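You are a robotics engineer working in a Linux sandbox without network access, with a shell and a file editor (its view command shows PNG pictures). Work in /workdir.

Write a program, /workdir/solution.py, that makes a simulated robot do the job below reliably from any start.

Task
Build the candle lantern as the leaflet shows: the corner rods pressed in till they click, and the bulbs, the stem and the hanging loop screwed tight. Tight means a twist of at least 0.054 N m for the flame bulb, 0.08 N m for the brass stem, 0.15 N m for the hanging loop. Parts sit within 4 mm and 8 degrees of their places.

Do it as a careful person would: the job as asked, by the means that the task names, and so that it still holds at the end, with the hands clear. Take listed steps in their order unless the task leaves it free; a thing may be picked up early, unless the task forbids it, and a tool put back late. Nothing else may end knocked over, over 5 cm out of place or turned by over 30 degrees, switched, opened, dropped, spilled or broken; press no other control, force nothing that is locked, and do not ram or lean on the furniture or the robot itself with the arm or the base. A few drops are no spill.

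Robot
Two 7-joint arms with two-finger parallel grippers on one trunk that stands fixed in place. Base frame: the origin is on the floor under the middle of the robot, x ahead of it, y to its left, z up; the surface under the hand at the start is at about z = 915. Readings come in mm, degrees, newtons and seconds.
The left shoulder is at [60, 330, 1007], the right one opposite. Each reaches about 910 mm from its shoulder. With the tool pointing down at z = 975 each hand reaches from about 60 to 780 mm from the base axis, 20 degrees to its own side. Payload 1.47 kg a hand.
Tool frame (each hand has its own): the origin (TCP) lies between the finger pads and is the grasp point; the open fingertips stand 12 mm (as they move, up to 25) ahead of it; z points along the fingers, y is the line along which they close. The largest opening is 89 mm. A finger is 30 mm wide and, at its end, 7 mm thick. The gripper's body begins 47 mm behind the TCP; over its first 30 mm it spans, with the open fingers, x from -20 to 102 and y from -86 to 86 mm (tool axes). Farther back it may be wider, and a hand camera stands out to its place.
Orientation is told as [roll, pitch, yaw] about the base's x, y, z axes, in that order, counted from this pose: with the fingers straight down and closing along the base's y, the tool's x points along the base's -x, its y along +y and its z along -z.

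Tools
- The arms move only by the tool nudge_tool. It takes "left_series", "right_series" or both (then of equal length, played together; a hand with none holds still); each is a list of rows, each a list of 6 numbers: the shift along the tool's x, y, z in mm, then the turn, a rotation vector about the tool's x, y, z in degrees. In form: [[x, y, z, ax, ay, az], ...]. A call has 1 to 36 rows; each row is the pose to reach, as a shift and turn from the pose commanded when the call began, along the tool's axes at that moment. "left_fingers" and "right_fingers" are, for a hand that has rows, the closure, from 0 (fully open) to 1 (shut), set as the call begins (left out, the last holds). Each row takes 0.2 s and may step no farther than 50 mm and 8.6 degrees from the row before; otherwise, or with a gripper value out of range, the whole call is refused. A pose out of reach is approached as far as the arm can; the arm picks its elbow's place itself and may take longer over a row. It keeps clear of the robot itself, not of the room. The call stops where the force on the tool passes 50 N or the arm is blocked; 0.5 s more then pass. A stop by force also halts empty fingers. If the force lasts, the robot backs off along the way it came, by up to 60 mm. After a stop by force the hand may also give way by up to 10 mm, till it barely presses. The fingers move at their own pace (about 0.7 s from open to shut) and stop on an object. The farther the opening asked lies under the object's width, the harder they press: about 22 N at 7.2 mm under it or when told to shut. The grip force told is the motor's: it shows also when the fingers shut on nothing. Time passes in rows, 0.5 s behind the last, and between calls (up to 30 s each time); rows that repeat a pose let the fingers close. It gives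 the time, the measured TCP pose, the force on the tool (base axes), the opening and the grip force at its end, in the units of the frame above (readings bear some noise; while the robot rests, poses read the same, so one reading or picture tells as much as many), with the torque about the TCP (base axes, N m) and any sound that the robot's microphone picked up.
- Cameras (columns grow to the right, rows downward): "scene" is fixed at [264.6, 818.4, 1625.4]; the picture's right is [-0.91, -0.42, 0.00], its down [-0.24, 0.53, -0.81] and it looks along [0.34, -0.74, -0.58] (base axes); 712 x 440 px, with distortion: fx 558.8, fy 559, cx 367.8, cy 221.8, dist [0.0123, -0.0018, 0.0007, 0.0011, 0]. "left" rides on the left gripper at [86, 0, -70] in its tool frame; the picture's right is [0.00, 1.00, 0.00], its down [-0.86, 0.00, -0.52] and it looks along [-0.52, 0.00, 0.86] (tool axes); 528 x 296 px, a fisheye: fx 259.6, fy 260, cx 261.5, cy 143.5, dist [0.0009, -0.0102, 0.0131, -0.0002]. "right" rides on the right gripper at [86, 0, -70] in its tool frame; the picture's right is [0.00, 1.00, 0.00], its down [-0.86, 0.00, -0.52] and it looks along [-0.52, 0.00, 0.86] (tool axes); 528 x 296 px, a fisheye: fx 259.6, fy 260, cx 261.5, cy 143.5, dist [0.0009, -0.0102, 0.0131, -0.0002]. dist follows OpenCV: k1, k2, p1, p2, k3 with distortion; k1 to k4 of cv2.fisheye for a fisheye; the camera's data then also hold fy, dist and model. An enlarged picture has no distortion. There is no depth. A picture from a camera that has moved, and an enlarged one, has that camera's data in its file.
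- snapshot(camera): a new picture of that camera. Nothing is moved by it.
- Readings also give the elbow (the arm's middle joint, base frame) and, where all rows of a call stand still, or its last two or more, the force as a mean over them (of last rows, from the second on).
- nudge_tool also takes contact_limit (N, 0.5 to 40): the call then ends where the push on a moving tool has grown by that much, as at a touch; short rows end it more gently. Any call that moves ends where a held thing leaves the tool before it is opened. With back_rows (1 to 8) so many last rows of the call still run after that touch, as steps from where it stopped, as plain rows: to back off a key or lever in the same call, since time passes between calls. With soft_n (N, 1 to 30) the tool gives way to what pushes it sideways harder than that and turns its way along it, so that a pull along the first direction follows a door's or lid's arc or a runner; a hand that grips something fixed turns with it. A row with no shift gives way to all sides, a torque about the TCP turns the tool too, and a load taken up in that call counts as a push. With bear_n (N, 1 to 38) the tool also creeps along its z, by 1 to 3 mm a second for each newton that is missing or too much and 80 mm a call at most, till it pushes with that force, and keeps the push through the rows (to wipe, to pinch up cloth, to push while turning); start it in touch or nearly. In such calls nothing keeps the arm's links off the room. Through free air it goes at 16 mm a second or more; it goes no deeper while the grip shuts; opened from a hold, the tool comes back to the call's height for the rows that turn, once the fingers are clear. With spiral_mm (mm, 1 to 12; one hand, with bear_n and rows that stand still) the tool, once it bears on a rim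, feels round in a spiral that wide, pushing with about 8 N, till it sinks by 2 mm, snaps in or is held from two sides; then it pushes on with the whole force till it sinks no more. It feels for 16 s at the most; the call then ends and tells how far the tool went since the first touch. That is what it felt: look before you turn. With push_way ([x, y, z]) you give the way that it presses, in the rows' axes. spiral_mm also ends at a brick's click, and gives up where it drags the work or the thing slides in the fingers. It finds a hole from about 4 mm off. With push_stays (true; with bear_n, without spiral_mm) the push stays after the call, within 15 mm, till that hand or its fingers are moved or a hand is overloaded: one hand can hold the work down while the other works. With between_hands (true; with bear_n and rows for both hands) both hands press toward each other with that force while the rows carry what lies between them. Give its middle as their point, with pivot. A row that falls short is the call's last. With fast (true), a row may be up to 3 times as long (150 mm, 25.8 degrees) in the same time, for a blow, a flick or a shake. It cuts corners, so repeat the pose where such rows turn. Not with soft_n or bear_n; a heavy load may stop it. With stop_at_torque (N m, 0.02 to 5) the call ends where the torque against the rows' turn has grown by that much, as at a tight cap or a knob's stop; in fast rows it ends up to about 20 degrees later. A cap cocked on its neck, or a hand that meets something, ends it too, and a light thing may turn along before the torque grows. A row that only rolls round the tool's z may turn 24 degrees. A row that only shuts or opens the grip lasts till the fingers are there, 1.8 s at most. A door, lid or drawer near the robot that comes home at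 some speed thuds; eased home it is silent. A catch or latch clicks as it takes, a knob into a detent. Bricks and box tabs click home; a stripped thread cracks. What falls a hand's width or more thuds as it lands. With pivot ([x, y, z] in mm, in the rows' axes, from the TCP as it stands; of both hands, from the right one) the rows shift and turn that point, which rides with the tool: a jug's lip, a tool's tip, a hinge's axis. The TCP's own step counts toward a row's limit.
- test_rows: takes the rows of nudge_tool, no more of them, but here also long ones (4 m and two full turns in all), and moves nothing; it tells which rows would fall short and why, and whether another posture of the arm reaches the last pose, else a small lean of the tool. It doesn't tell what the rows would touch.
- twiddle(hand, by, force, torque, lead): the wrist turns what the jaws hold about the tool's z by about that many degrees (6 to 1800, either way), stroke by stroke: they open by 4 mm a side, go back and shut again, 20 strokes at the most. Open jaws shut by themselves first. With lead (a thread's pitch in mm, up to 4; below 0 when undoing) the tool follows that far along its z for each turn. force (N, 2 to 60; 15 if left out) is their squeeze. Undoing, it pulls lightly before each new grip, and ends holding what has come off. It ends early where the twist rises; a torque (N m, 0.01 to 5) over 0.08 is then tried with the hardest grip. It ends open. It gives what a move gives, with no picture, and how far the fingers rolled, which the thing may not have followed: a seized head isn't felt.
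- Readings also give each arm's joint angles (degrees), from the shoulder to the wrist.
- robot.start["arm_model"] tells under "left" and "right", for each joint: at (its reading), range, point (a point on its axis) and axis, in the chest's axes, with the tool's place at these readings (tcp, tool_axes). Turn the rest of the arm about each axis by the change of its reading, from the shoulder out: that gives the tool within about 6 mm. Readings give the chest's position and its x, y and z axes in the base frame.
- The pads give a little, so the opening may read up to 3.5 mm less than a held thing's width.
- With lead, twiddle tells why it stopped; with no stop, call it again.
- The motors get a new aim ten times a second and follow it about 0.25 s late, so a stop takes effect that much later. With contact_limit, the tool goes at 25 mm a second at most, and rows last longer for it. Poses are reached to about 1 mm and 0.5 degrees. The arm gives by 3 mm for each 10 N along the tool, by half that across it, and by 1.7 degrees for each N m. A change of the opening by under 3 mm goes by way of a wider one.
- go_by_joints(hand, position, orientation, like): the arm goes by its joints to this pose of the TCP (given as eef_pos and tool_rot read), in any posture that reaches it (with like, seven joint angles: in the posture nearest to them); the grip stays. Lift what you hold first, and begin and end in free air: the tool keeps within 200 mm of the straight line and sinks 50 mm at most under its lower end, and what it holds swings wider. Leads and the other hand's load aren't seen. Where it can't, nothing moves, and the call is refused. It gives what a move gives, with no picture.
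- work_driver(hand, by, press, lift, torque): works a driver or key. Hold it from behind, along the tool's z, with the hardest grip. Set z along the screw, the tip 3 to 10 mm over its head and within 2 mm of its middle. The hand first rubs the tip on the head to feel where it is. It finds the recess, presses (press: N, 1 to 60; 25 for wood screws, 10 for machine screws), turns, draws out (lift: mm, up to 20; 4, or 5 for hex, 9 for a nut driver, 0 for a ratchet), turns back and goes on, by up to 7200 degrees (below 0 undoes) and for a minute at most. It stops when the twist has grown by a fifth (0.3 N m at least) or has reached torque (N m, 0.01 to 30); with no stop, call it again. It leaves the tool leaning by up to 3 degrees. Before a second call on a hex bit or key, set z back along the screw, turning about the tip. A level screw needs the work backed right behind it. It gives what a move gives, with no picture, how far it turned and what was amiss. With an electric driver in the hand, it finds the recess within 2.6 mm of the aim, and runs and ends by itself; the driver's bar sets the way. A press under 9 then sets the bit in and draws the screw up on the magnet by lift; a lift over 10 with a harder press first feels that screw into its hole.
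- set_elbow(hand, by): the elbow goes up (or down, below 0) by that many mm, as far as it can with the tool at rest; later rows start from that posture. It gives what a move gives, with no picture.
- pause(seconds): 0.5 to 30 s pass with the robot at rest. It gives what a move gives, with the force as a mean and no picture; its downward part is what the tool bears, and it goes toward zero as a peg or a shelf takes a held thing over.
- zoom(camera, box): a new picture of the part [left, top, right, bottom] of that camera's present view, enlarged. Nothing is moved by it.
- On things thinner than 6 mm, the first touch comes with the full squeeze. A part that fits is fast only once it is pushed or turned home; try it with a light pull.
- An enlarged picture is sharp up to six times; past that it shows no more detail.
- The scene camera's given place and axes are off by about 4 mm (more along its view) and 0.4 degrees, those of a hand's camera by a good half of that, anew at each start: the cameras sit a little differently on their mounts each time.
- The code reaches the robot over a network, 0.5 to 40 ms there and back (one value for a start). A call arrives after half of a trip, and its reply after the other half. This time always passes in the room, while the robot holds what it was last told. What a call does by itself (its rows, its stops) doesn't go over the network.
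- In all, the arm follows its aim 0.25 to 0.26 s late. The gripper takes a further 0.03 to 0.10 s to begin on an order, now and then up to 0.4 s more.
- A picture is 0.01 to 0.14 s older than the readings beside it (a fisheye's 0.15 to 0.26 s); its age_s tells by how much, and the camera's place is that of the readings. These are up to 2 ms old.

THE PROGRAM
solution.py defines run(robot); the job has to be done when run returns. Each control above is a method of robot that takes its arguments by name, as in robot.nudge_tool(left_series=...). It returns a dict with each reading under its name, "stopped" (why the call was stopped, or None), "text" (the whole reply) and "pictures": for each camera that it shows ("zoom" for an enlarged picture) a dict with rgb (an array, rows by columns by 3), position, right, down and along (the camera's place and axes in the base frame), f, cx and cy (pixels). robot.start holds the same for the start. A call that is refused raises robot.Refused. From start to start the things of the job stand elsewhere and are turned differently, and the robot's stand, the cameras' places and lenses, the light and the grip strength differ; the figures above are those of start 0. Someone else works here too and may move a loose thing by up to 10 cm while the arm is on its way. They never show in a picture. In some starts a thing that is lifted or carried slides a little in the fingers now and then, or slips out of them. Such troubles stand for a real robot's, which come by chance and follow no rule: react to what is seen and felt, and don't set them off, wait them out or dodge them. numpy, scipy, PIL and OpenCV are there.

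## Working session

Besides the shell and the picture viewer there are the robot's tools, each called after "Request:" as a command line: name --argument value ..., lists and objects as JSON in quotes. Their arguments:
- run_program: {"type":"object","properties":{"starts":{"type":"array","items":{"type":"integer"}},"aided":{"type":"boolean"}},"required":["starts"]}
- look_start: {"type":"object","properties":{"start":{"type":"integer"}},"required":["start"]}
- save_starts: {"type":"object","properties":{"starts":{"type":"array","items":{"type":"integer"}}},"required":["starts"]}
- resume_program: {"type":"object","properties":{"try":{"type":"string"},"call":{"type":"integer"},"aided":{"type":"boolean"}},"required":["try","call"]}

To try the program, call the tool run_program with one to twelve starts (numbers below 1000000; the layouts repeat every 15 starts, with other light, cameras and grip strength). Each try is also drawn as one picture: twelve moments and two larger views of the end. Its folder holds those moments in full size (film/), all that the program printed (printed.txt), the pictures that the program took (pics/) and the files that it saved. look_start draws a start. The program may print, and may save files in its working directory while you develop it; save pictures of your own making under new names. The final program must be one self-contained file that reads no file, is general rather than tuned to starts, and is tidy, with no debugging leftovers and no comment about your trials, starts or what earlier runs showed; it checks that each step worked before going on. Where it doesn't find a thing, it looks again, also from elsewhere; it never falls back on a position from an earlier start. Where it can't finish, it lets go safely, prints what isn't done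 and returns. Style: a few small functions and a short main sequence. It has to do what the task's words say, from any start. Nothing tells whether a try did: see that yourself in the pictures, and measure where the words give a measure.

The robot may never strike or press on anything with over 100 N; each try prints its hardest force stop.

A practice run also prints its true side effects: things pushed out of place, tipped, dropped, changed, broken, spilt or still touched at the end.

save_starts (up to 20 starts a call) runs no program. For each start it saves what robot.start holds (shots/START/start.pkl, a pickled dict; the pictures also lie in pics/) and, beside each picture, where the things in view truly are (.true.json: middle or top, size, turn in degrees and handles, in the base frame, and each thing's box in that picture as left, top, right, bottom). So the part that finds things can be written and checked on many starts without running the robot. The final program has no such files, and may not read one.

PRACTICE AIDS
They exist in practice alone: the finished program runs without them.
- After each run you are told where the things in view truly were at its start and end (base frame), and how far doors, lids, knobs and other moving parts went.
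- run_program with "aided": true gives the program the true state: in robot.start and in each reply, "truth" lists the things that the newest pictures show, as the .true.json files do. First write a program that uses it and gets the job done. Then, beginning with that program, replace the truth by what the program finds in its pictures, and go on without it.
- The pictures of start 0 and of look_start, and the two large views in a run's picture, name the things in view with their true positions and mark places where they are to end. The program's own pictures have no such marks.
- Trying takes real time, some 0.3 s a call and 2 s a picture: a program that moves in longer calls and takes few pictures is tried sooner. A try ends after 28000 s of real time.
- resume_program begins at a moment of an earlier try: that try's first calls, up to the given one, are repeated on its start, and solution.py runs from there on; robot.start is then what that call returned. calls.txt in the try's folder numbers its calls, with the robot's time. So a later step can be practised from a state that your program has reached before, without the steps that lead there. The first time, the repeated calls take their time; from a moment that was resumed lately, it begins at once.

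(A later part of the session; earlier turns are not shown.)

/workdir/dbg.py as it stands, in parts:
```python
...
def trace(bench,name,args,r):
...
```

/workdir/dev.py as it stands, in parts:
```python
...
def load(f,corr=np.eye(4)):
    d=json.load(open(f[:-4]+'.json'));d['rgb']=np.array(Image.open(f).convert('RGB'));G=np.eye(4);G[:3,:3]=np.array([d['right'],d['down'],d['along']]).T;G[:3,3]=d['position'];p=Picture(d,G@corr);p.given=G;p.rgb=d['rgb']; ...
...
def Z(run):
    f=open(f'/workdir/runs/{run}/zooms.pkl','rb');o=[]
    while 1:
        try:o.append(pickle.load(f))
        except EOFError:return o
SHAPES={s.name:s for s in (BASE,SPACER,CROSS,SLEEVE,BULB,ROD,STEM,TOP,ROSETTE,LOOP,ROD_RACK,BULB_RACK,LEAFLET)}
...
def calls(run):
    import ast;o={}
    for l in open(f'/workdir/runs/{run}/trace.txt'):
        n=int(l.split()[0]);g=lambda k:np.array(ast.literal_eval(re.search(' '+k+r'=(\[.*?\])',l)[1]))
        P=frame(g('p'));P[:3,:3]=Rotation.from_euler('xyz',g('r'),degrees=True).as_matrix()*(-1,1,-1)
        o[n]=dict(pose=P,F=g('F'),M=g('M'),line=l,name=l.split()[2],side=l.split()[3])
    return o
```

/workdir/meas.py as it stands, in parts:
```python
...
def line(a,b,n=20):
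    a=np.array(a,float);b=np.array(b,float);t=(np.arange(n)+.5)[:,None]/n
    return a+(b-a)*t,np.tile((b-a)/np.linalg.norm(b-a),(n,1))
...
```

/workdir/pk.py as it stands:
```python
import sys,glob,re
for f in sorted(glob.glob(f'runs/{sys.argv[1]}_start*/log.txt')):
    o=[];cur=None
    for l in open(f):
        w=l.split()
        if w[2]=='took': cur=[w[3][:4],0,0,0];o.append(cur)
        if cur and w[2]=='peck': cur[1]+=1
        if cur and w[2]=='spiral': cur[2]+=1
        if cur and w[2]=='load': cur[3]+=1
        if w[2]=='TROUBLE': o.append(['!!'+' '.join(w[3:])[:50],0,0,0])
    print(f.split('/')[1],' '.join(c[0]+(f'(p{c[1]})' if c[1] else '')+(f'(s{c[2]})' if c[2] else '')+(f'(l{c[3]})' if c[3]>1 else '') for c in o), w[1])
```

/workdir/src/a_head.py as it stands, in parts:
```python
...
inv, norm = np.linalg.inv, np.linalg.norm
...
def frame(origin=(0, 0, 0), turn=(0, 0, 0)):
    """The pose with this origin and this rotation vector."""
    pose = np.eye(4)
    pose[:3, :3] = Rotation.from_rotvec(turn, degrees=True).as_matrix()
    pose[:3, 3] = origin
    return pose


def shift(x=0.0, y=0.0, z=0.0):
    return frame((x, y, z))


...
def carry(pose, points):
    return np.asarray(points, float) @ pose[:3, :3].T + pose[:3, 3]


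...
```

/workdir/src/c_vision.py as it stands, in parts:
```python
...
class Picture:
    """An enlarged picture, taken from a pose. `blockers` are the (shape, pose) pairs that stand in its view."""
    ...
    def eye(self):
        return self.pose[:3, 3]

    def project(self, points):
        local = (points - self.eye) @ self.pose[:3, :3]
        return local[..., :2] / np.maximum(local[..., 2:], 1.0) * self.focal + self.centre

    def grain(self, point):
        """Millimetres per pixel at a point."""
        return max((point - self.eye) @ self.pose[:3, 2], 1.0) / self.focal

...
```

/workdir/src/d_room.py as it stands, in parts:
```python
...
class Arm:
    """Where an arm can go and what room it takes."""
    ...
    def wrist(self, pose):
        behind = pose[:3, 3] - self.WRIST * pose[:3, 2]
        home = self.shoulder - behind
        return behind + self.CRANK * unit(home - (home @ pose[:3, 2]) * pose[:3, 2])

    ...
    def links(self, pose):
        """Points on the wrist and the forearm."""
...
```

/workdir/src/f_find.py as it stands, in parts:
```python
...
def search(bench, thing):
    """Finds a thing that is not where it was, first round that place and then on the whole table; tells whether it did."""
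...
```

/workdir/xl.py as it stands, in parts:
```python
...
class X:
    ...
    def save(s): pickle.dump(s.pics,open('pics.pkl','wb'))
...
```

View /workdir/v/a.png

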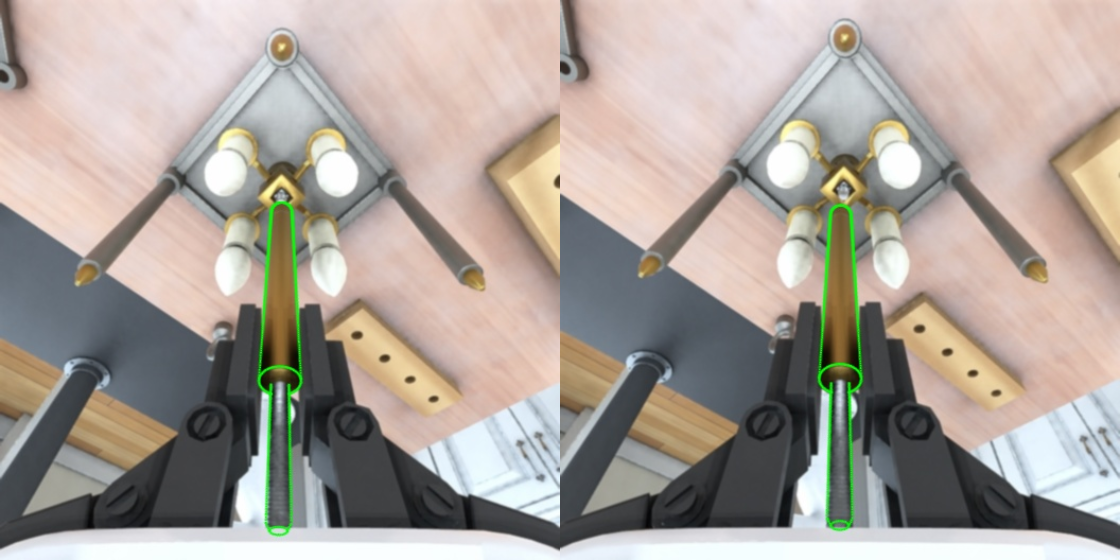

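```bash
cd /workdir && awk '$1>=166 && $1<=174' runs/026_start70/trace.txt | cut -c1-300; head -30 runs/026_start70/log.txt | cut -c1-200; grep -l "leant" runs/02*/log.txt; grep -h "   !" runs/02[46]*/log.txt | sed 's/^[0-9]* [0-9]*s *//' | sed 's/[0-9.]\+/N/g' | cut -c1-110 | sort | uniq -c | sort -rn | head -20
```

```text
166 277.9 nudge_tool right rows=3 {} p=[436.3, 150.5, 1054.8] r=[0.0, -0.2, -122.0] F=[0.3, -0.6, 0.2] M=[-0.01, 0.0, 0.03] o=32.1 g=0.1 J=[37.8, 31.0, 22.7, 62.3, -11.5, 88.9, -0.2] 
167 277.9 zoom right rows=0 {'camera': 'right', 'box': [175, 58, 347, 230]} p=[436.3, 150.5, 1054.8] r=[0.0, -0.2, -122.0] F=[0.3, -0.6, 0.2] M=[-0.01, 0.0, 0.03] o=32.1 g=0.1 J=[37.8, 31.0, 22.7, 62.3, -11.5, 88.9, -0.2] 
168 281.9 nudge_tool right rows=11 {'right_fingers': 0.31955922865013775} p=[788.8, -3.4, 1016.5] r=[0.1, 35.8, -151.9] F=[0.8, -0.2, -0.5] M=[0.0, -0.04, -0.01] o=59.9 g=0.1 J=[16.3, 44.7, 12.6, 59.9, -8.7, 40.4, -0.8] 
169 281.9 zoom right rows=0 {'camera': 'right', 'box': [202, 144, 321, 262]} p=[788.8, -3.4, 1016.5] r=[0.1, 35.8, -151.9] F=[0.8, -0.2, -0.5] M=[0.0, -0.04, -0.01] o=59.9 g=0.1 J=[16.3, 44.7, 12.6, 59.9, -8.7, 40.4, -0.8] 
170 283.3 nudge_tool right rows=1 {'right_fingers': 0.5709302325581396} p=[789.6, -1.8, 993.0] r=[-0.3, 36.0, -152.1] F=[-0.6, -0.4, 0.1] M=[0.0, -0.01, 0.03] o=38.3 g=0.0 J=[16.2, 45.5, 12.5, 62.6, -8.7, 36.9, -0.6] 
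171 285.2 nudge_tool right rows=7 {'contact_limit': 5} p=[790.2, -2.3, 967.7] r=[-0.2, 36.4, -152.0] F=[0.7, 0.2, -0.4] M=[0.01, 0.01, 0.01] o=38.3 g=0.0 J=[16.0, 46.2, 12.2, 65.7, -9.0, 32.5, -0.4] the right forearm leant on something, up to 9 N
172 286.1 nudge_tool right rows=2 {'right_fingers': 0.5709302325581396} p=[790.2, -2.4, 967.7] r=[-0.2, 36.4, -152.0] F=[-0.1, -0.8, 0.2] M=[0.0, 0.0, -0.01] o=38.3 g=0.1 J=[16.0, 46.2, 12.2, 65.8, -9.0, 32.5, -0.4] the right forearm leant on something, up to 9 N
173 287.2 nudge_tool right rows=3 {} p=[789.9, -1.2, 1013.5] r=[-0.4, 35.9, -152.1] F=[-0.6, -0.5, 0.2] M=[0.01, -0.04, 0.01] o=38.3 g=0.0 J=[16.5, 45.3, 12.6, 59.4, -8.4, 40.2, -0.9] the right forearm leant on something, up to 9 N
174 293.0 nudge_tool right rows=20 {} p=[289.4, -478.5, 1257.4] r=[0.1, -0.1, 149.9] F=[0.6, -0.5, -0.3] M=[0.01, 0.0, 0.0] o=38.3 g=0.0 J=[-13.9, -27.1, -10.6, 92.0, -5.4, 114.7, 4.4] 
1 0s mount left [1 1.19 -1.6 -0.04 0.01 0.06] 1
2 0s mount right [-4.83 -0.63 4.15 0.08 0.01 -0.09] 1
45 77s large leaflet 0.58 0.63 <872.1,41.3,0.0 y1.7 l0.0>
45 77s large base 0.55 0.79 <625.1,36.4,0.0 y16.8 l0.0>
45 77s large full rod rack 0.61 0.95 <628.6,-256.5,0.0 y3.5 l0.0>
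45 77s large cross 0.54 0.81 <713.1,308.1,0.0 y5.2 l0.0>
45 77s large top frame 0.53 0.78 <529.6,343.7,0.0 y22.1 l0.0>
45 77s large bulb rack 0.65 0.78 <470.1,-219.7,0.0 y0.1 l0.0>
45 77s small [[spacer 1.72 533 184 0] [rosette 1.63 768 62 0] [bulb 1.55 550 -288 0] [loop 1.53 594 206 0] [sleeve 1.5 493 -364 0] [sleeve 1.47 540 -130 0] [bulb 1.45 473 53 0] [bulb 1.44 382 43 0] [s
45 77s plan base 30.7 left 0 0 <625.1,36.4,0.0 y16.8 l0.0>
47 111s locate base <626.2,37.5,0.0 y17.0 l0.0> 0.83 [1.05 1.17]
50 117s  at grasp 0.1 [-0.3 0.2 0.2]
51 118s took base left 0 o 12 g 27.2 [-0.34 0.05 51.3]
56 126s set down base <390.1,149.7,2.7 y-1.3 l0.3> [0 -0.3 -11.7]
59 129s locate base <389.1,149.9,-2.0 y-1.8 l0.0> 0.61 [-0.92 -0.15]
59 129s room rosette 22.4 390.3
59 129s plan rosette 27.1 left 330 20 <768.0,62.2,0.0 y3.7 l0.0>
61 135s locate rosette <768.7,63.6,0.0 y2.8 l0.0> 0.92 [0.7 1.33]
65 139s  at grasp -2.6 [-0.3 0.1 0.5]
67 142s took rosette left 20 o 33.2 g 27.8 [-10.4 -0.31 26.7]
74 152s set down rosette <405.6,-90.7,-0.2 y4.0 l0.2> [0.4 0.9 0.3]
77 154s locate rosette <405.6,-90.4,0.0 y3.3 l0.0> 0.85 [0.64 -0.45]
77 154s room loop 29.7 212.4
77 154s room spacer 32.6 150
77 154s plan spacer 32.6 left 345 0 <532.9,183.8,0.0 y-0.5 l0.0>
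79 159s locate spacer <533.6,183.2,0.0 y-0.9 l0.0> 0.98 [0.64 -0.56]
83 163s  at grasp -0.1 [0.4 0.4 0.7]
84 165s took spacer left 0 o 27.7 g 27.1 [0.11 0.12 29]
88 170s load spacer [0.04 0.05 0.22 0.08 -0.18 -0.01] 0.96
88 170s host base <389.2,148.9,0.0 y-1.7 l0.0> 0.77 [0.14 -0.96 0.05] local [0.03 -0.96] 0.82
runs/024_start55/log.txt
runs/026_start70/log.txt
     73 ! twiddle fingers rolled: N | strokes: N | stopped: the twist at the wrist rose to the torque asked for
     36 ! nudge_tool stopped in row N (left hand): the torque grew by the amount asked; the commanded pose is now the 
     14 ! twiddle fingers rolled: N | strokes: N
     12 ! nudge_tool heard: snap
      8 ! nudge_tool stopped in row N (right hand): the torque grew by the amount asked; the commanded pose is now the
      7 ! nudge_tool the right forearm leant on something, up to N N
      6 ! twiddle fingers rolled: N | strokes: N | stopped: the jaws are shut, and hold nothing
      2 ! nudge_tool heard: thud
      1 ! nudge_tool the right tool went since the first touch: [-N, -N, -N]
      1 ! nudge_tool stopped in row N (left hand): the held thing left the tool; the commanded pose is now the measure
      1 ! nudge_tool heard: thud, thud
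```

```bash
cd /workdir && cat dev.py mock.py | head -150; python3 - <<'E'
import pickle
d=pickle.load(open('shots/0/start.pkl','rb'))
print(d['arm_model']['right'])
E
```

```text
import glob,json,time,pickle,sys,os
def log(*a,**k):
    import dbg;print(" ".join(dbg.fmt(x) for x in a))
for _f in sorted(glob.glob('/workdir/src/*.py')): exec(compile(open(_f).read(),_f,'exec'))
from PIL import Image
np.set_printoptions(precision=2,suppress=True,linewidth=170)
def load(f,corr=np.eye(4)):
    d=json.load(open(f[:-4]+'.json'));d['rgb']=np.array(Image.open(f).convert('RGB'));G=np.eye(4);G[:3,:3]=np.array([d['right'],d['down'],d['along']]).T;G[:3,3]=d['position'];p=Picture(d,G@corr);p.given=G;p.rgb=d['rgb'];p.name=f;return p
def zooms(run): return [load(f) for f in sorted(glob.glob(f'/workdir/runs/{run}*/pics/*zoom.png'))]
def overlay(pic,items,s=1.0,n=500,others=()):
    im=cv2.resize(getattr(pic,'rgb',pic.image.astype(np.uint8)),None,fx=s,fy=s,interpolation=cv2.INTER_CUBIC)
    for sh,po in items:
        P,_=sh.outline(po,pic.eye,n);P=P[pic.shows(P,others)]
        for u in (pic.project(P)+.5)*s-.5: cv2.circle(im,tuple((u*16).astype(int)),8,(0,255,0),-1,cv2.LINE_AA,4)
    return im
def sheet(ims,out='/workdir/v/a.png',cols=3):
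    h=max(i.shape[0] for i in ims);w=max(i.shape[1] for i in ims)
    ims=[np.pad(i,((0,h-i.shape[0]),(0,w-i.shape[1]),(0,0))) for i in ims]
    while len(ims)%cols:ims.append(ims[0]*0)
    Image.fromarray(np.vstack([np.hstack(ims[i:i+cols]) for i in range(0,len(ims),cols)])).save(out)
def side(pc,o,w,h,s):
    d=np.array(o[:2])-pc.eye[:2];d/=np.linalg.norm(d);e=np.array([d[1],-d[0],0])
    u,z=np.meshgrid(np.arange(-w*s,w*s)/s,np.arange(h[1]*s,h[0]*s,-1)/s)
    P=np.array([o[0],o[1],915])+u[...,None]*e+z[...,None]*[0,0,1]
    g=pc.project(P).astype(np.float32);im=cv2.remap(pc.rgb,g[...,0],g[...,1],cv2.INTER_CUBIC)
    st=5 if s>4 else 20
    for k in range(h[0],h[1]):
        if k%st==0: cv2.line(im,(0,int((h[1]-k)*s)),(im.shape[1],int((h[1]-k)*s)),(0,160,255),1);cv2.putText(im,str(k),(2,int((h[1]-k)*s)-2),0,.4,(255,0,0))
    for k in range(-w,w):
        if k%st==0: cv2.line(im,(int((k+w)*s),0),(int((k+w)*s),im.shape[0]),(0,160,255),1)
    return im
def ray(pc,u): return pc.pose[:3,:3]@np.append((np.asarray(u,float)-pc.centre)/pc.focal,1)
def onz(pc,u,z):
    d=ray(pc,u);return pc.eye+d*(z-pc.eye[2])/d[2]
def tri(obs):
    M=np.zeros((3,3));b=np.zeros(3)
    for pc,u in obs:
        d=unit(ray(pc,u));m=np.eye(3)-np.outer(d,d);M+=m;b+=m@pc.eye
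    return np.linalg.solve(M,b)
def Z(run):
    f=open(f'/workdir/runs/{run}/zooms.pkl','rb');o=[]
    while 1:
        try:o.append(pickle.load(f))
        except EOFError:return o
SHAPES={s.name:s for s in (BASE,SPACER,CROSS,SLEEVE,BULB,ROD,STEM,TOP,ROSETTE,LOOP,ROD_RACK,BULB_RACK,LEAFLET)}
def true_near(tr,name,p):
    c=[t for t in tr or [] if name.split()[-1] in t['name']]
    return min(c,key=lambda t:norm(np.array(t['centre'])-p)) if c else None
def replay(run):
    zs=Z(run);fs=sorted(glob.glob(f'/workdir/runs/{run}/pics/*zoom.png'),key=lambda f:int(os.path.basename(f).split('_')[0]))
    return {z[0]:(z,f) for z,f in zip([z for z in zs],fs)} if len(zs)==len(fs) else print('count',len(zs),len(fs))
def pic_at(R,n):
    z,f=R[n];p=load(f);p.z=z
    if isinstance(z[4],tuple):
        p.tool=inv(z[4][0])@z[2];p.pose=p.tool@old_cam(R,z[1])
    else: p.tool=z[2];p.pose=z[2]@z[4]
    p.blockers=[(gripper(round(z[3])),p.tool)];return p
_C={}
def old_cam(R,side):
    z,f=next(R[k] for k in sorted(R) if R[k][0][1]==side)
    if f not in _C:
        p=load(f,);p.pose=CAMERA
        s=snap(Fingertips,[np.eye(4)],p,np.eye(3),7.7,.7);s,sh=fit(Fingertips,s,[p],(3,3,3,.1,.1,.1),spans=(1.6,1,.7,.5));assert sh>.85
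        _C[f]=inv(s)@CAMERA
    return _C[f]
def calls(run):
    import ast;o={}
    for l in open(f'/workdir/runs/{run}/trace.txt'):
        n=int(l.split()[0]);g=lambda k:np.array(ast.literal_eval(re.search(' '+k+r'=(\[.*?\])',l)[1]))
        P=frame(g('p'));P[:3,:3]=Rotation.from_euler('xyz',g('r'),degrees=True).as_matrix()*(-1,1,-1)
        o[n]=dict(pose=P,F=g('F'),M=g('M'),line=l,name=l.split()[2],side=l.split()[3])
    return o
import sys,pickle,time,json,glob,os
import numpy as np
import solution as S
from solution import *
import dbg
OUT=[]
def log(*a,**k):
    if a[0] in('plan','TROUBLE','room','set down','tight') and a[0] in SHOW: OUT.append(' '.join(dbg.fmt(x) for x in a))
SHOW=('plan','TROUBLE','room','set down')
S.log=log;S.trace=lambda *a:None
class Robot:
    class Refused(Exception):pass
    def __init__(s,n):
        s.start=pickle.load(open(f'shots/{n}/start.pkl','rb'));s.r=dict(s.start);s.b=None;s.n=0
    def nudge_tool(s,**k):
        side='left' if 'left_series' in k else 'right';h=s.b.hands[side=='right'];rows=k[side+'_series'];assert 0<len(rows)<=36
        prev=np.eye(4)
        for r in rows:
            p=frame(r[:3],r[3:]);d=twist(inv(prev)@p);prev=p
            assert norm(d[:3])<=50 and (norm(d[3:])<=8.6 or (norm(d[3:5])<.1 and norm(d[3:])<24)),(d,)
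        p=h.pose@p;stop=None
        if 'contact_limit' in k: p=shift(z=2)@p
        if h.slack(p)<-3: OUT.append(f'REACH {h.slack(p):.0f} {side} {dbg.fmt(p)} '+'<'.join(sys._getframe(i).f_code.co_name for i in range(3,7)))
        s.r[side+'_eef_pos']=p[:3,3];s.r[side+'_tool_rot']=Rotation.from_matrix(p[:3,:3]*(-1,1,-1)).as_euler('xyz',degrees=True);s.r[side+'_joint angles']=[0]*7
        if side+'_fingers' in k:
            o=np.interp(k[side+'_fingers'],(0,.4,.65,.85,1),(89,52.7,31.2,12.7,0));f=sys._getframe(4).f_code.co_name if len(rows)==2 else ''
            g=sys._getframe(4).f_locals
            if f=='close_on': s.r[side+'_opening']=g['grasp'].width;s.r[side+'_grip_force']=22
            else: s.r[side+'_opening']=max(o,6);s.r[side+'_grip_force']=0
        if 'stop_at_torque' in k:
            s.n+=1;stop='torque' if s.n>8 else None
        s.r['stopped']=stop;s.r['text']='heard: snap';return s.r
    def zoom(s,**k): return dict(s.r,pictures={'zoom':dict(s.start['pictures']['left'],rgb=np.zeros((4,4,3)))})
    def twiddle(s,**k): return dict(s.r,text=f"fingers rolled: {k['by']-200}\nstopped: the twist at the wrist rose to the torque asked for")
    def pause(s,**k): return dict(s.r,left_moment=[0,0,.3],right_moment=[0,0,.3])
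S.fit=lambda shape,pose,*a,**k:(pose,.9);S.pin_down=S.fit;S.snap=lambda shape,poses,*a,**k:poses[0]
SH={v.name:v for v in vars(S).values() if isinstance(v,Shape)}
def stock(bench):
    bench.robot.b=bench;h=open(f'runs/{RUN}/zooms.pkl','rb')
    while len((z:=pickle.load(h))[7])<23: pass
    T=[Thing(SH[n],p) for n,p in z[7]];bench.fixtures=[t for t in T if t.shape not in GRASPS];bench.loose=[t for t in T if t.shape in GRASPS]
S.take_stock=stock
for RUN in sys.argv[1:]:
    N=int(RUN.split('start')[1]);OUT.clear();t=time.time();run(Robot(N%15));print('==',N,round(time.time()-t),'s')
    print('; '.join(o.replace('plan ','').split(' <')[0] if o.startswith('plan') else o for o in OUT if not o.startswith('room')))
{'at': [65.85, -27.31, -24.73, 100.26, -11.45, 104.59, -139.3], 'range': [[-175.0, 175.0], [-116.0, 118.0], [-175.0, 175.0], [-3.0, 181.0], [-175.0, 175.0], [-95.0, 178.0], [-175.0, 175.0]], 'point': [[60.0, -330.0, 0.0], [60.0, -330.0, 0.0], [5.0, -452.7, 260.3], [42.4, -423.0, 282.2], [289.3, -231.1, 442.0], [289.3, -231.1, 442.0], [346.9, -181.6, 345.0]], 'axis': [[0.0, 0.0, 1.0], [-0.9125, 0.4091, 0.0], [-0.1877, -0.4187, 0.8885], [-0.6767, 0.7108, 0.192], [0.734, 0.6307, 0.2518], [-0.6517, 0.7585, -0.0001], [0.0, -0.0001, -1.0]], 'slides': [False, False, False, False, False, False, False], 'tcp': [346.9, -181.6, 195.2], 'tool_axes': [[-1.0, 0.0004, 0.0], [0.0004, 1.0, -0.0001], [0.0, -0.0001, -1.0]]}
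```

```bash
cd /workdir && grep -n "leant" -B3 runs/024_start55/log.txt | cut -c1-150 | head; grep -m1 "leant" runs/024_start55/trace.txt | cut -c1-300; cat > fk.py <<'E'
from dev import *
import ast
AM=pickle.load(open('shots/0/start.pkl','rb'))['arm_model']
def fk(side,J):
    m=AM[side];T=np.eye(4);pts=[]
    for a,p,ax,j in zip(m['at'],m['point'],m['axis'],J):
        p=np.array(p)+(0,0,1006.9);pts.append(carry(T,p));T=T@frame(p,np.array(ax)*(j-a))@shift(*-p)
    return np.array(pts+[carry(T,np.array(m['tcp'])+(0,0,1006.9))])
if __name__=='__main__':
  for run in ('026_start70','024_start55'):
    l=next(l for l in open(f'runs/{run}/trace.txt') if 'leant' in l);n=int(l.split()[0]);side=l.split()[3]
    J=ast.literal_eval(re.search(r'J=(\[.*?\])',l)[1]);P=fk(side,J);print(run,J);print(P-(0,0,915))
    pose=calls(run)[n]['pose'];arm=Arm(P[0]);L=arm.links(pose).reshape(9,-1,3).mean(1);print('model wrist/elbow',arm.wrist(pose)-(0,0,915),L[-1]-(0,0,915))
    z=[z for z in Z(run) if z[0]<n][-1]
    for name,p in z[7]:
        if name in SHAPES:
            c=carry(p,SHAPES[name].cloud);a,b=P[3],P[4];t=np.clip((c-a)@(b-a)/norm(b-a)**2,0,1);d=norm(c-a-t[:,None]*(b-a),axis=1);i=d.argmin()
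            a2,b2=P[4],P[6];t2=np.clip((c-a2)@(b2-a2)/norm(b2-a2)**2,0,1);d2=norm(c-a2-t2[:,None]*(b2-a2),axis=1)
            if d[i]<120:print(name,c[i]-(0,0,915),round(d[i]),'t',round(t[i],2),'w',round(d2.min()), c[i]-a-t[i]*(b-a))
E
python3 fk.py
```

```text
67-176 296s room sleeve 21.9 432.3
68-176 296s plan sleeve 21.9 right 15 36 <789.4,-2.5,0.0 y11.6 l0.0>
69-178 299s locate sleeve <790.5,-1.2,1.2 y10.5 l0.0> 0.97 [1.07 1.29]
70:183 304s    ! nudge_tool the right forearm leant on something, up to 8 N
71-183 304s  at grasp 2.4 [-0.6 0.4 0.6]
72:184 305s    ! nudge_tool the right forearm leant on something, up to 8 N
73:185 307s    ! nudge_tool the right forearm leant on something, up to 9 N
74-185 307s took sleeve right 36 o 21.2 g 21.6 [-29.1 0.59 41.9]
75:186 308s    ! nudge_tool the right forearm leant on something, up to 8 N
183 304.5 nudge_tool right rows=7 {'contact_limit': 5} p=[791.3, -1.3, 965.6] r=[-0.2, 36.0, -153.6] F=[-0.6, 0.4, 0.6] M=[-0.01, -0.01, 0.02] o=38.4 g=0.1 J=[19.2, 46.5, 7.5, 64.8, -5.6, 33.0, -0.1] the right forearm leant on something, up to 8 N
026_start70 [16.0, 46.2, 12.2, 65.7, -9.0, 32.5, -0.4]
[[  60.   -330.     91.9 ]
 [  60.   -330.     91.9 ]
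 [ 263.24 -271.72  294.72]
 [ 294.35 -251.25  257.65]
 [ 607.09  -99.97  206.43]
 [ 607.09  -99.97  206.43]
 [ 712.08  -44.46  173.68]
 [ 790.61   -2.26   53.29]]
model wrist/elbow [604.31 -94.47 206.44] [ 285.69 -232.34  246.93]
rod [ 621.95 -155.73  170.5 ] 68 t 0.98 w 68 [ 19.8  -53.37 -36.74]
rod [ 623.4  -203.26  164.5 ] 110 t 0.93 w 112 [ 37.56 -93.02 -45.41]
024_start55 [19.2, 46.5, 7.5, 64.8, -5.6, 33.0, -0.1]
[[  60.   -330.     91.9 ]
 [  60.   -330.     91.9 ]
 [ 260.67 -260.12  293.61]
 [ 292.28 -241.85  255.82]
 [ 606.81  -94.05  205.38]
 [ 606.81  -94.05  205.38]
 [ 712.9   -41.28  171.66]
 [ 791.69   -1.74   50.54]]
model wrist/elbow [604.98 -90.34 205.66] [ 286.9  -230.22  244.04]
rod [ 621.29 -155.67  170.5 ] 72 t 0.98 w 72 [ 21.6  -58.27 -36.03]
rod [ 622.83 -203.2   164.5 ] 115 t 0.93 w 117 [ 39.05 -98.32 -44.58]
```

```bash
cd /workdir && python3 - <<'E'
from fk import *
d=pickle.load(open('shots/0/start.pkl','rb'))
pic=d['pictures']['scene'];G=np.eye(4);G[:3,:3]=np.array([pic['right'],pic['down'],pic['along']]).T;G[:3,3]=pic['position']
p=Picture(pic,G);im=cv2.resize(np.array(pic['rgb']),None,fx=2,fy=2,interpolation=cv2.INTER_CUBIC)
for side in('left','right'):
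    P=fk(side,d[side+'_joint angles'])
    for a,b in zip(P,P[1:]): cv2.line(im,tuple((p.project(a)*2).astype(int)),tuple((p.project(b)*2).astype(int)),(255,0,0),1)
    for q in np.linspace(P[3],P[4],5): cv2.circle(im,tuple((p.project(q)*2).astype(int)),int(2*48/p.grain(q)),(0,255,0),1)
Image.fromarray(im).save('v/a.png')
E
```

```text
(no output)
```

View /workdir/v/a.png

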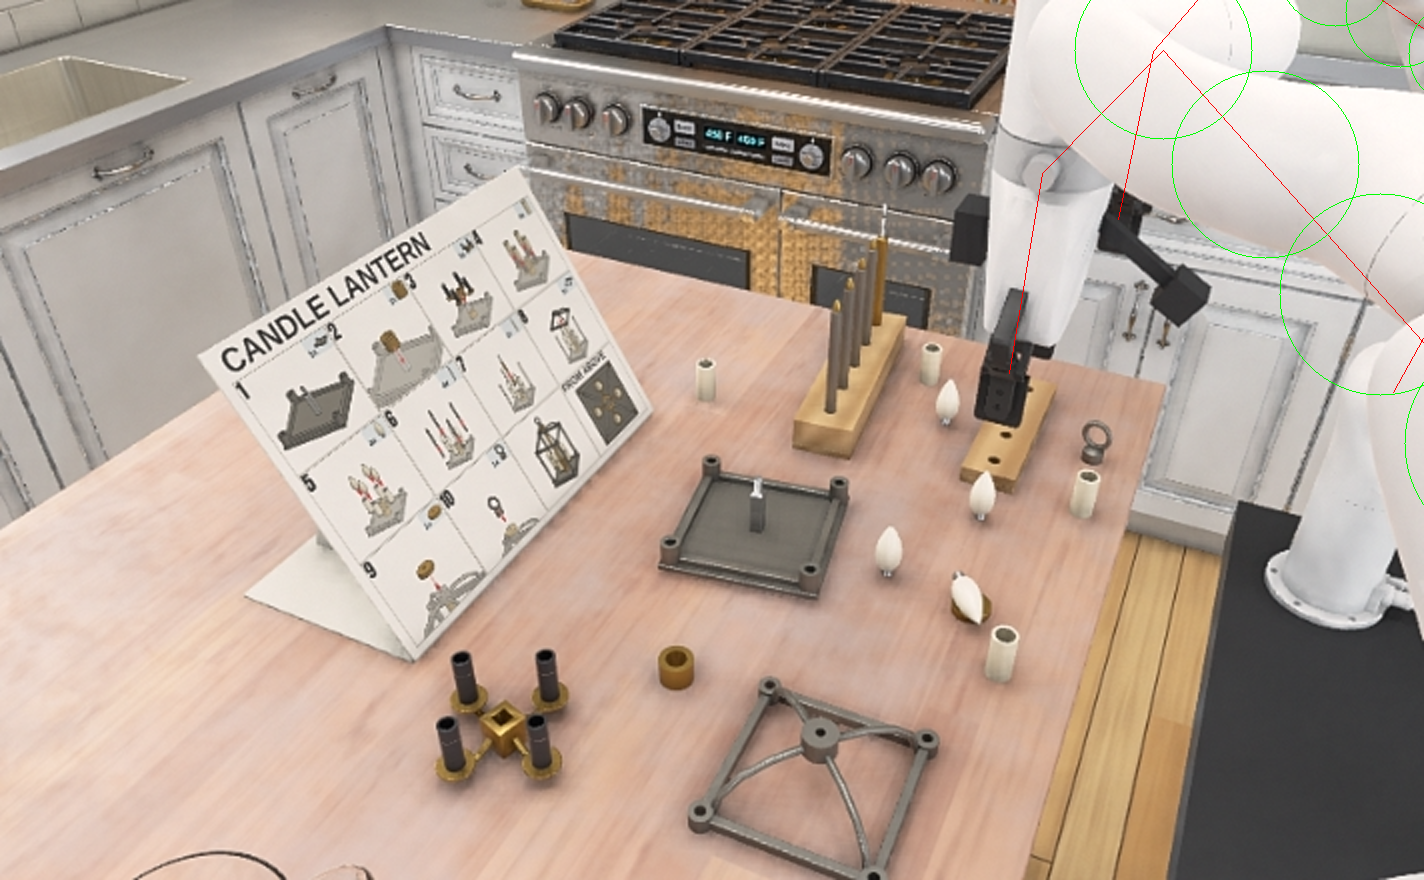

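View /workdir/runs/026_start70/film.png

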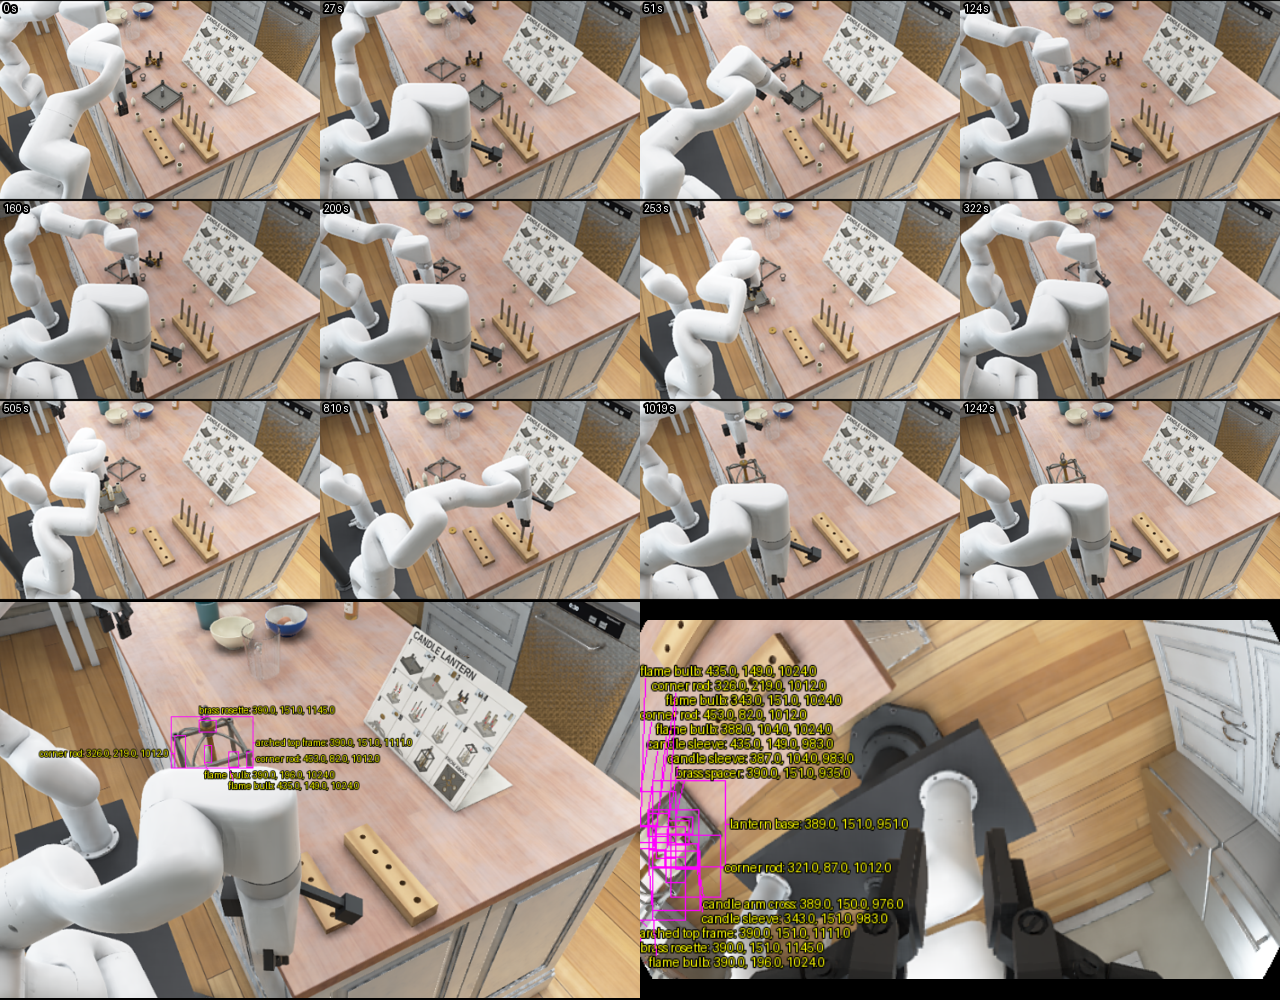

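```bash
cd /workdir && ls shots/0 shots/0/pics; python3 -c "
import json
d=json.load(open('shots/0/pics/000_scene.true.json'))
print(type(d))
for t in (d if isinstance(d,list) else d['things']): print(t)
" | cut -c1-260 | head -24; cat build.py; cat loads.py
```

```text
shots/0:
pics
start.pkl

shots/0/pics:
000_left.json
000_left.png
000_left.true.json
000_right.json
000_right.png
000_right.true.json
000_scene.json
000_scene.png
000_scene.true.json
<class 'dict'>
{'name': 'lantern base', 'centre': [600.0, 50.0, 951.0], 'size': [152.0, 152.0, 71.0], 'yaw': -171.0, 'tilt': 0, 'foot_top_z': [915.0, 986.0], 'box': [329, 227, 425, 301]}
{'name': 'brass spacer', 'centre': [586.0, 245.0, 926.0], 'size': [30.0, 30.0, 22.0], 'yaw': 155.0, 'tilt': 0, 'foot_top_z': [915.0, 937.0], 'box': [329, 323, 347, 345]}
{'name': 'candle arm cross', 'centre': [676.0, 362.0, 945.0], 'size': [122.0, 122.0, 60.0], 'yaw': 72.0, 'tilt': 0, 'foot_top_z': [915.0, 975.0], 'box': [218, 325, 284, 391]}
{'name': 'candle sleeve', 'centre': [344.0, 124.0, 937.0], 'size': [22.0, 22.0, 44.0], 'yaw': -101.0, 'tilt': 0, 'foot_top_z': [915.0, 959.0], 'box': [492, 313, 510, 341]}
{'name': 'candle sleeve', 'centre': [754.0, -149.0, 937.0], 'size': [22.0, 22.0, 44.0], 'yaw': 163.0, 'tilt': 0, 'foot_top_z': [915.0, 959.0], 'box': [348, 180, 358, 201]}
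{'name': 'candle sleeve', 'centre': [324.0, -123.0, 937.0], 'size': [22.0, 22.0, 44.0], 'yaw': 28.0, 'tilt': 0, 'foot_top_z': [915.0, 959.0], 'box': [534, 235, 550, 259]}
{'name': 'candle sleeve', 'centre': [534.0, -293.0, 937.0], 'size': [22.0, 22.0, 44.0], 'yaw': -87.0, 'tilt': 0, 'foot_top_z': [915.0, 959.0], 'box': [460, 171, 471, 193]}
{'name': 'arched top frame', 'centre': [440.0, 296.0, 945.0], 'size': [151.0, 151.0, 60.0], 'yaw': -89.0, 'tilt': 0, 'foot_top_z': [915.0, 975.0], 'box': [344, 338, 470, 451]}
{'name': 'brass rosette', 'centre': [385.0, 61.0, 919.0], 'size': [36.0, 36.0, 8.0], 'yaw': 153.0, 'tilt': 0, 'foot_top_z': [915.0, 923.0], 'box': [476, 296, 495, 312]}
{'name': 'flame bulb', 'centre': [389.0, 66.0, 934.0], 'size': [24.0, 24.0, 58.0], 'yaw': 35.0, 'tilt': 96, 'foot_top_z': [917.0, 950.0], 'box': [476, 286, 491, 312]}
{'name': 'corner rod', 'centre': [596.0, -131.0, 1004.0], 'size': [12.0, 12.0, 163.0], 'yaw': -174.0, 'tilt': 0, 'foot_top_z': [923.0, 1086.0], 'box': [412, 150, 422, 207]}
{'name': 'flame bulb', 'centre': [491.0, -214.0, 944.0], 'size': [24.0, 24.0, 58.0], 'yaw': -177.0, 'tilt': 0, 'foot_top_z': [915.0, 973.0], 'box': [468, 190, 480, 213]}
{'name': 'corner rod', 'centre': [601.0, -180.0, 1004.0], 'size': [12.0, 12.0, 163.0], 'yaw': -174.0, 'tilt': 0, 'foot_top_z': [923.0, 1086.0], 'box': [418, 139, 427, 195]}
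{'name': 'flame bulb', 'centre': [413.0, -68.0, 944.0], 'size': [24.0, 24.0, 58.0], 'yaw': -41.0, 'tilt': 0, 'foot_top_z': [915.0, 973.0], 'box': [485, 235, 498, 260]}
{'name': 'corner rod', 'centre': [606.0, -230.0, 1004.0], 'size': [12.0, 12.0, 163.0], 'yaw': -174.0, 'tilt': 0, 'foot_top_z': [923.0, 1086.0], 'box': [425, 128, 433, 184]}
{'name': 'flame bulb', 'centre': [469.0, 49.0, 944.0], 'size': [24.0, 24.0, 58.0], 'yaw': -50.0, 'tilt': 0, 'foot_top_z': [915.0, 973.0], 'box': [437, 262, 451, 288]}
import glob,sys,re
final=len(sys.argv)>1 and sys.argv[1]=='final'
s=''.join(open(f).read() for f in sorted(glob.glob('/workdir/src/*.py')))
if final: s=''.join(l for l in s.splitlines(True) if '#DBG' not in l)
else:
    s=s.replace('inv, norm = ',"import sys;sys.path.insert(0,'/workdir')\nfrom dbg import log,trace,os\ninv, norm = ",1)
    if len(sys.argv)>1: s+=open(sys.argv[1]).read()
open('/workdir/solution.py','w').write(s)
from dev import *
def cases(runs):
    for run in runs:
        R=replay(run);ks=sorted(R)
        for l in open(f'runs/{run}/log.txt'):
            w=l.split()
            if w[2]=='load':
                c=int(w[0]);name,grip=R[c][0][6];sh=SHAPES[name];n=3 if sh in(ROD,STEM) else 2
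                yield run,c,sh,grip,[pic_at(R,k) for k in range(c-n+1,c+1)],l
RUNS=[f'020_start{n}' for n in range(45,53)]
if __name__=='__main__':
    out={}
    for run,c,sh,grip,pics,l in cases(RUNS):
        tool=pics[0].tool;axes=tool[:3,:3];held=tool@grip;waist=carry(held,(0,0,GRASPS[sh].waist));use=pics if sh in(ROD,STEM) else pics[:1]
        def rel(po): return np.r_[axes.T@(carry(po,(0,0,GRASPS[sh].waist))-waist),axes.T@twist(po@inv(held))[3:]]
        po,s=fit(sh,snap(sh,[held],pics[0],axes.T[::2],4,.5),use,(2,1,2,.7,1,.7),axes,waist)
        out.setdefault(sh.name,[]).append(np.r_[rel(po),s])
        if s<.7 and sh not in(CROSS,TOP): print(run,c,sh.name,rel(po),round(s,2))
    for k,v in out.items(): v=np.array(v);print(k,len(v),np.median(v,0),1.48*np.median(abs(v-np.median(v,0)),0))
```

```bash
cd /workdir && grep -h " check " runs/02[46]_*/log.txt | python3 -c "
import sys,re,numpy as np
o={}
for l in sys.stdin:
    m=re.search(r'check (.*?) \[(.*?)\] ([\d.]+)',l);v=[float(x) for x in m[2].split()]
    o.setdefault(m[1],[]).append((float(m[3]),round(np.hypot(*v[:2]),1)))
for k,v in o.items(): print(k,len(v),sorted(v)[:9],'max off',sorted(v,key=lambda t:-t[1])[:3])
"; grep -h " load " runs/02[46]_*/log.txt | python3 -c "
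import sys,re,numpy as np
o={}
for l in sys.stdin:
    m=re.search(r'load (.*?) \[(.*?)\] ([\d.]+)',l)
    o.setdefault(m[1],[]).append((float(m[3])))
for k,v in o.items(): print(k,len(v),sorted(v)[:9],np.median(v))
"; python3 pk.py 024 | cut -c1-250; python3 pk.py 026 | cut -c1-250
```

```text
spacer 15 [(0.91, np.float64(1.4)), (0.93, np.float64(1.7)), (0.95, np.float64(0.3)), (0.96, np.float64(1.5)), (0.97, np.float64(0.4)), (0.97, np.float64(0.6)), (0.98, np.float64(0.3)), (0.98, np.float64(0.7)), (0.98, np.float64(0.8))] max off [(0.93, np.float64(1.7)), (0.96, np.float64(1.5)), (0.91, np.float64(1.4))]
cross 15 [(0.79, np.float64(0.2)), (0.81, np.float64(0.9)), (0.82, np.float64(0.1)), (0.82, np.float64(0.3)), (0.82, np.float64(0.5)), (0.82, np.float64(0.7)), (0.82, np.float64(0.9)), (0.83, np.float64(0.5)), (0.84, np.float64(0.3))] max off [(0.81, np.float64(0.9)), (0.82, np.float64(0.9)), (0.82, np.float64(0.7))]
sleeve 60 [(0.89, np.float64(0.9)), (0.91, np.float64(0.3)), (0.91, np.float64(0.7)), (0.91, np.float64(0.9)), (0.91, np.float64(1.0)), (0.91, np.float64(1.2)), (0.91, np.float64(1.6)), (0.92, np.float64(0.1)), (0.92, np.float64(0.3))] max off [(0.96, np.float64(2.1)), (0.93, np.float64(2.0)), (0.93, np.float64(1.9))]
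bulb 61 [(0.36, np.float64(5.6)), (0.53, np.float64(6.1)), (0.83, np.float64(1.1)), (0.85, np.float64(1.0)), (0.86, np.float64(0.2)), (0.86, np.float64(0.4)), (0.86, np.float64(1.1)), (0.86, np.float64(1.4)), (0.86, np.float64(1.7))] max off [(0.53, np.float64(6.1)), (0.36, np.float64(5.6)), (0.97, np.float64(2.4))]
rod 56 [(0.69, np.float64(1.0)), (0.74, np.float64(0.5)), (0.74, np.float64(1.1)), (0.75, np.float64(1.0)), (0.76, np.float64(0.7)), (0.77, np.float64(0.7)), (0.77, np.float64(1.3)), (0.78, np.float64(0.2)), (0.79, np.float64(0.3))] max off [(0.95, np.float64(2.1)), (0.9, np.float64(1.8)), (0.9, np.float64(1.7))]
stem 14 [(0.74, np.float64(0.9)), (0.74, np.float64(1.3)), (0.75, np.float64(1.9)), (0.75, np.float64(2.5)), (0.76, np.float64(2.1)), (0.77, np.float64(1.9)), (0.77, np.float64(2.1)), (0.77, np.float64(2.4)), (0.79, np.float64(1.6))] max off [(0.75, np.float64(2.5)), (0.77, np.float64(2.4)), (0.85, np.float64(2.4))]
top frame 14 [(0.7, np.float64(1.2)), (0.72, np.float64(1.7)), (0.73, np.float64(0.4)), (0.73, np.float64(0.5)), (0.74, np.float64(0.3)), (0.74, np.float64(0.5)), (0.74, np.float64(1.5)), (0.75, np.float64(0.6)), (0.75, np.float64(0.6))] max off [(0.72, np.float64(1.7)), (0.75, np.float64(1.5)), (0.74, np.float64(1.5))]
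rosette 14 [(0.75, np.float64(0.5)), (0.76, np.float64(0.7)), (0.77, np.float64(1.3)), (0.79, np.float64(0.8)), (0.8, np.float64(1.3)), (0.8, np.float64(1.7)), (0.84, np.float64(0.6)), (0.84, np.float64(0.9)), (0.84, np.float64(3.0))] max off [(0.84, np.float64(3.0)), (0.9, np.float64(1.8)), (0.8, np.float64(1.7))]
loop 18 [(0.15, np.float64(1.1)), (0.22, np.float64(5.4)), (0.24, np.float64(2.5)), (0.24, np.float64(5.4)), (0.26, np.float64(2.4)), (0.26, np.float64(6.0)), (0.84, np.float64(1.4)), (0.88, np.float64(0.8)), (0.88, np.float64(1.7))] max off [(0.26, np.float64(6.0)), (0.22, np.float64(5.4)), (0.24, np.float64(5.4))]
spacer 15 [0.94, 0.95, 0.95, 0.95, 0.95, 0.95, 0.96, 0.96, 0.97] 0.96
cross 15 [0.68, 0.74, 0.74, 0.74, 0.74, 0.75, 0.75, 0.75, 0.76] 0.75
sleeve 60 [0.91, 0.91, 0.91, 0.91, 0.92, 0.92, 0.92, 0.93, 0.93] 0.95
bulb 61 [0.82, 0.87, 0.88, 0.89, 0.91, 0.91, 0.92, 0.92, 0.92] 0.96
rod 57 [0.73, 0.81, 0.83, 0.84, 0.86, 0.86, 0.86, 0.86, 0.87] 0.91
stem 15 [0.83, 0.85, 0.85, 0.88, 0.89, 0.89, 0.9, 0.9, 0.9] 0.9
top frame 14 [0.68, 0.7, 0.7, 0.7, 0.7, 0.72, 0.72, 0.72, 0.73] 0.72
rosette 14 [0.85, 0.86, 0.88, 0.89, 0.9, 0.9, 0.91, 0.91, 0.91] 0.91
loop 14 [0.81, 0.83, 0.84, 0.86, 0.86, 0.86, 0.88, 0.88, 0.89] 0.88
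024_start53  76s
024_start54 base rose spac cros slee slee slee slee bulb bulb bulb bulb rod rod rod rod(p4)(s1)(l2) stem !!the stem slipped out of the fingers !!the stem is not where it was stem top rose loop 1944s
024_start55 base rose spac cros slee slee slee slee bulb bulb bulb bulb rod rod rod rod stem top rose loop 1540s
024_start56 rose loop spac cros slee slee slee slee bulb bulb bulb bulb rod rod rod rod stem top rose loop(p2) !!the loop did not come tight 1747s
024_start57 rose spac cros slee slee slee slee bulb bulb bulb(p6)(l2) bulb rod rod rod rod stem top rose loop 1857s
024_start58 base loop spac cros slee slee slee slee bulb bulb bulb bulb rod rod rod rod stem top rose loop !!the loop did not come tight !!the loop did not come tight !!the loop did not come tight !!the loop did not come tight !!the loop did not come
024_start59 base spac cros slee slee slee slee bulb bulb bulb bulb rod rod rod rod stem(p1) top rose loop 1380s
024_start60 base spac cros slee slee !!the left hand was stopped on its way: it fell shor slee slee bulb(p1) bulb bulb bulb rod rod rod rod stem top rose loop 1666s
026_start69 base rose loop spac cros slee slee slee slee bulb bulb bulb bulb rod rod rod rod stem top rose loop !!the loop did not come tight !!the loop did not come tight !!the loop did not come tight !!the loop did not come tight !!the loop did not
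026_start70 base rose spac cros slee slee slee !!the fingers did not close on the sleeve slee bulb bulb bulb bulb rod rod rod rod stem top rose loop 1235s
026_start71 rose loop spac cros slee slee slee slee bulb bulb bulb bulb rod rod rod rod stem top rose loop 1214s
026_start72 rose spac cros slee slee slee slee bulb bulb bulb bulb rod rod rod rod stem top rose loop 1201s
026_start73 base loop spac cros slee slee slee slee bulb bulb bulb !!the bulb is not where it was bulb rod rod rod rod stem top rose loop 1291s
026_start74 base spac cros slee slee slee slee bulb bulb bulb bulb rod rod rod rod stem(p6)(l2) top rose loop 1284s
026_start78 base loop spac cros slee slee slee slee bulb bulb bulb bulb bulb !!the bulb did not come tight !!the bulb did not come tight !!the bulb did not come tight !!the bulb did not come tight !!the bulb did not come tight !!the bulb did not come
026_start81 base rose spac cros slee slee slee slee top bulb bulb bulb bulb rod rod rod rod stem top rose loop(p1) 1310s
```

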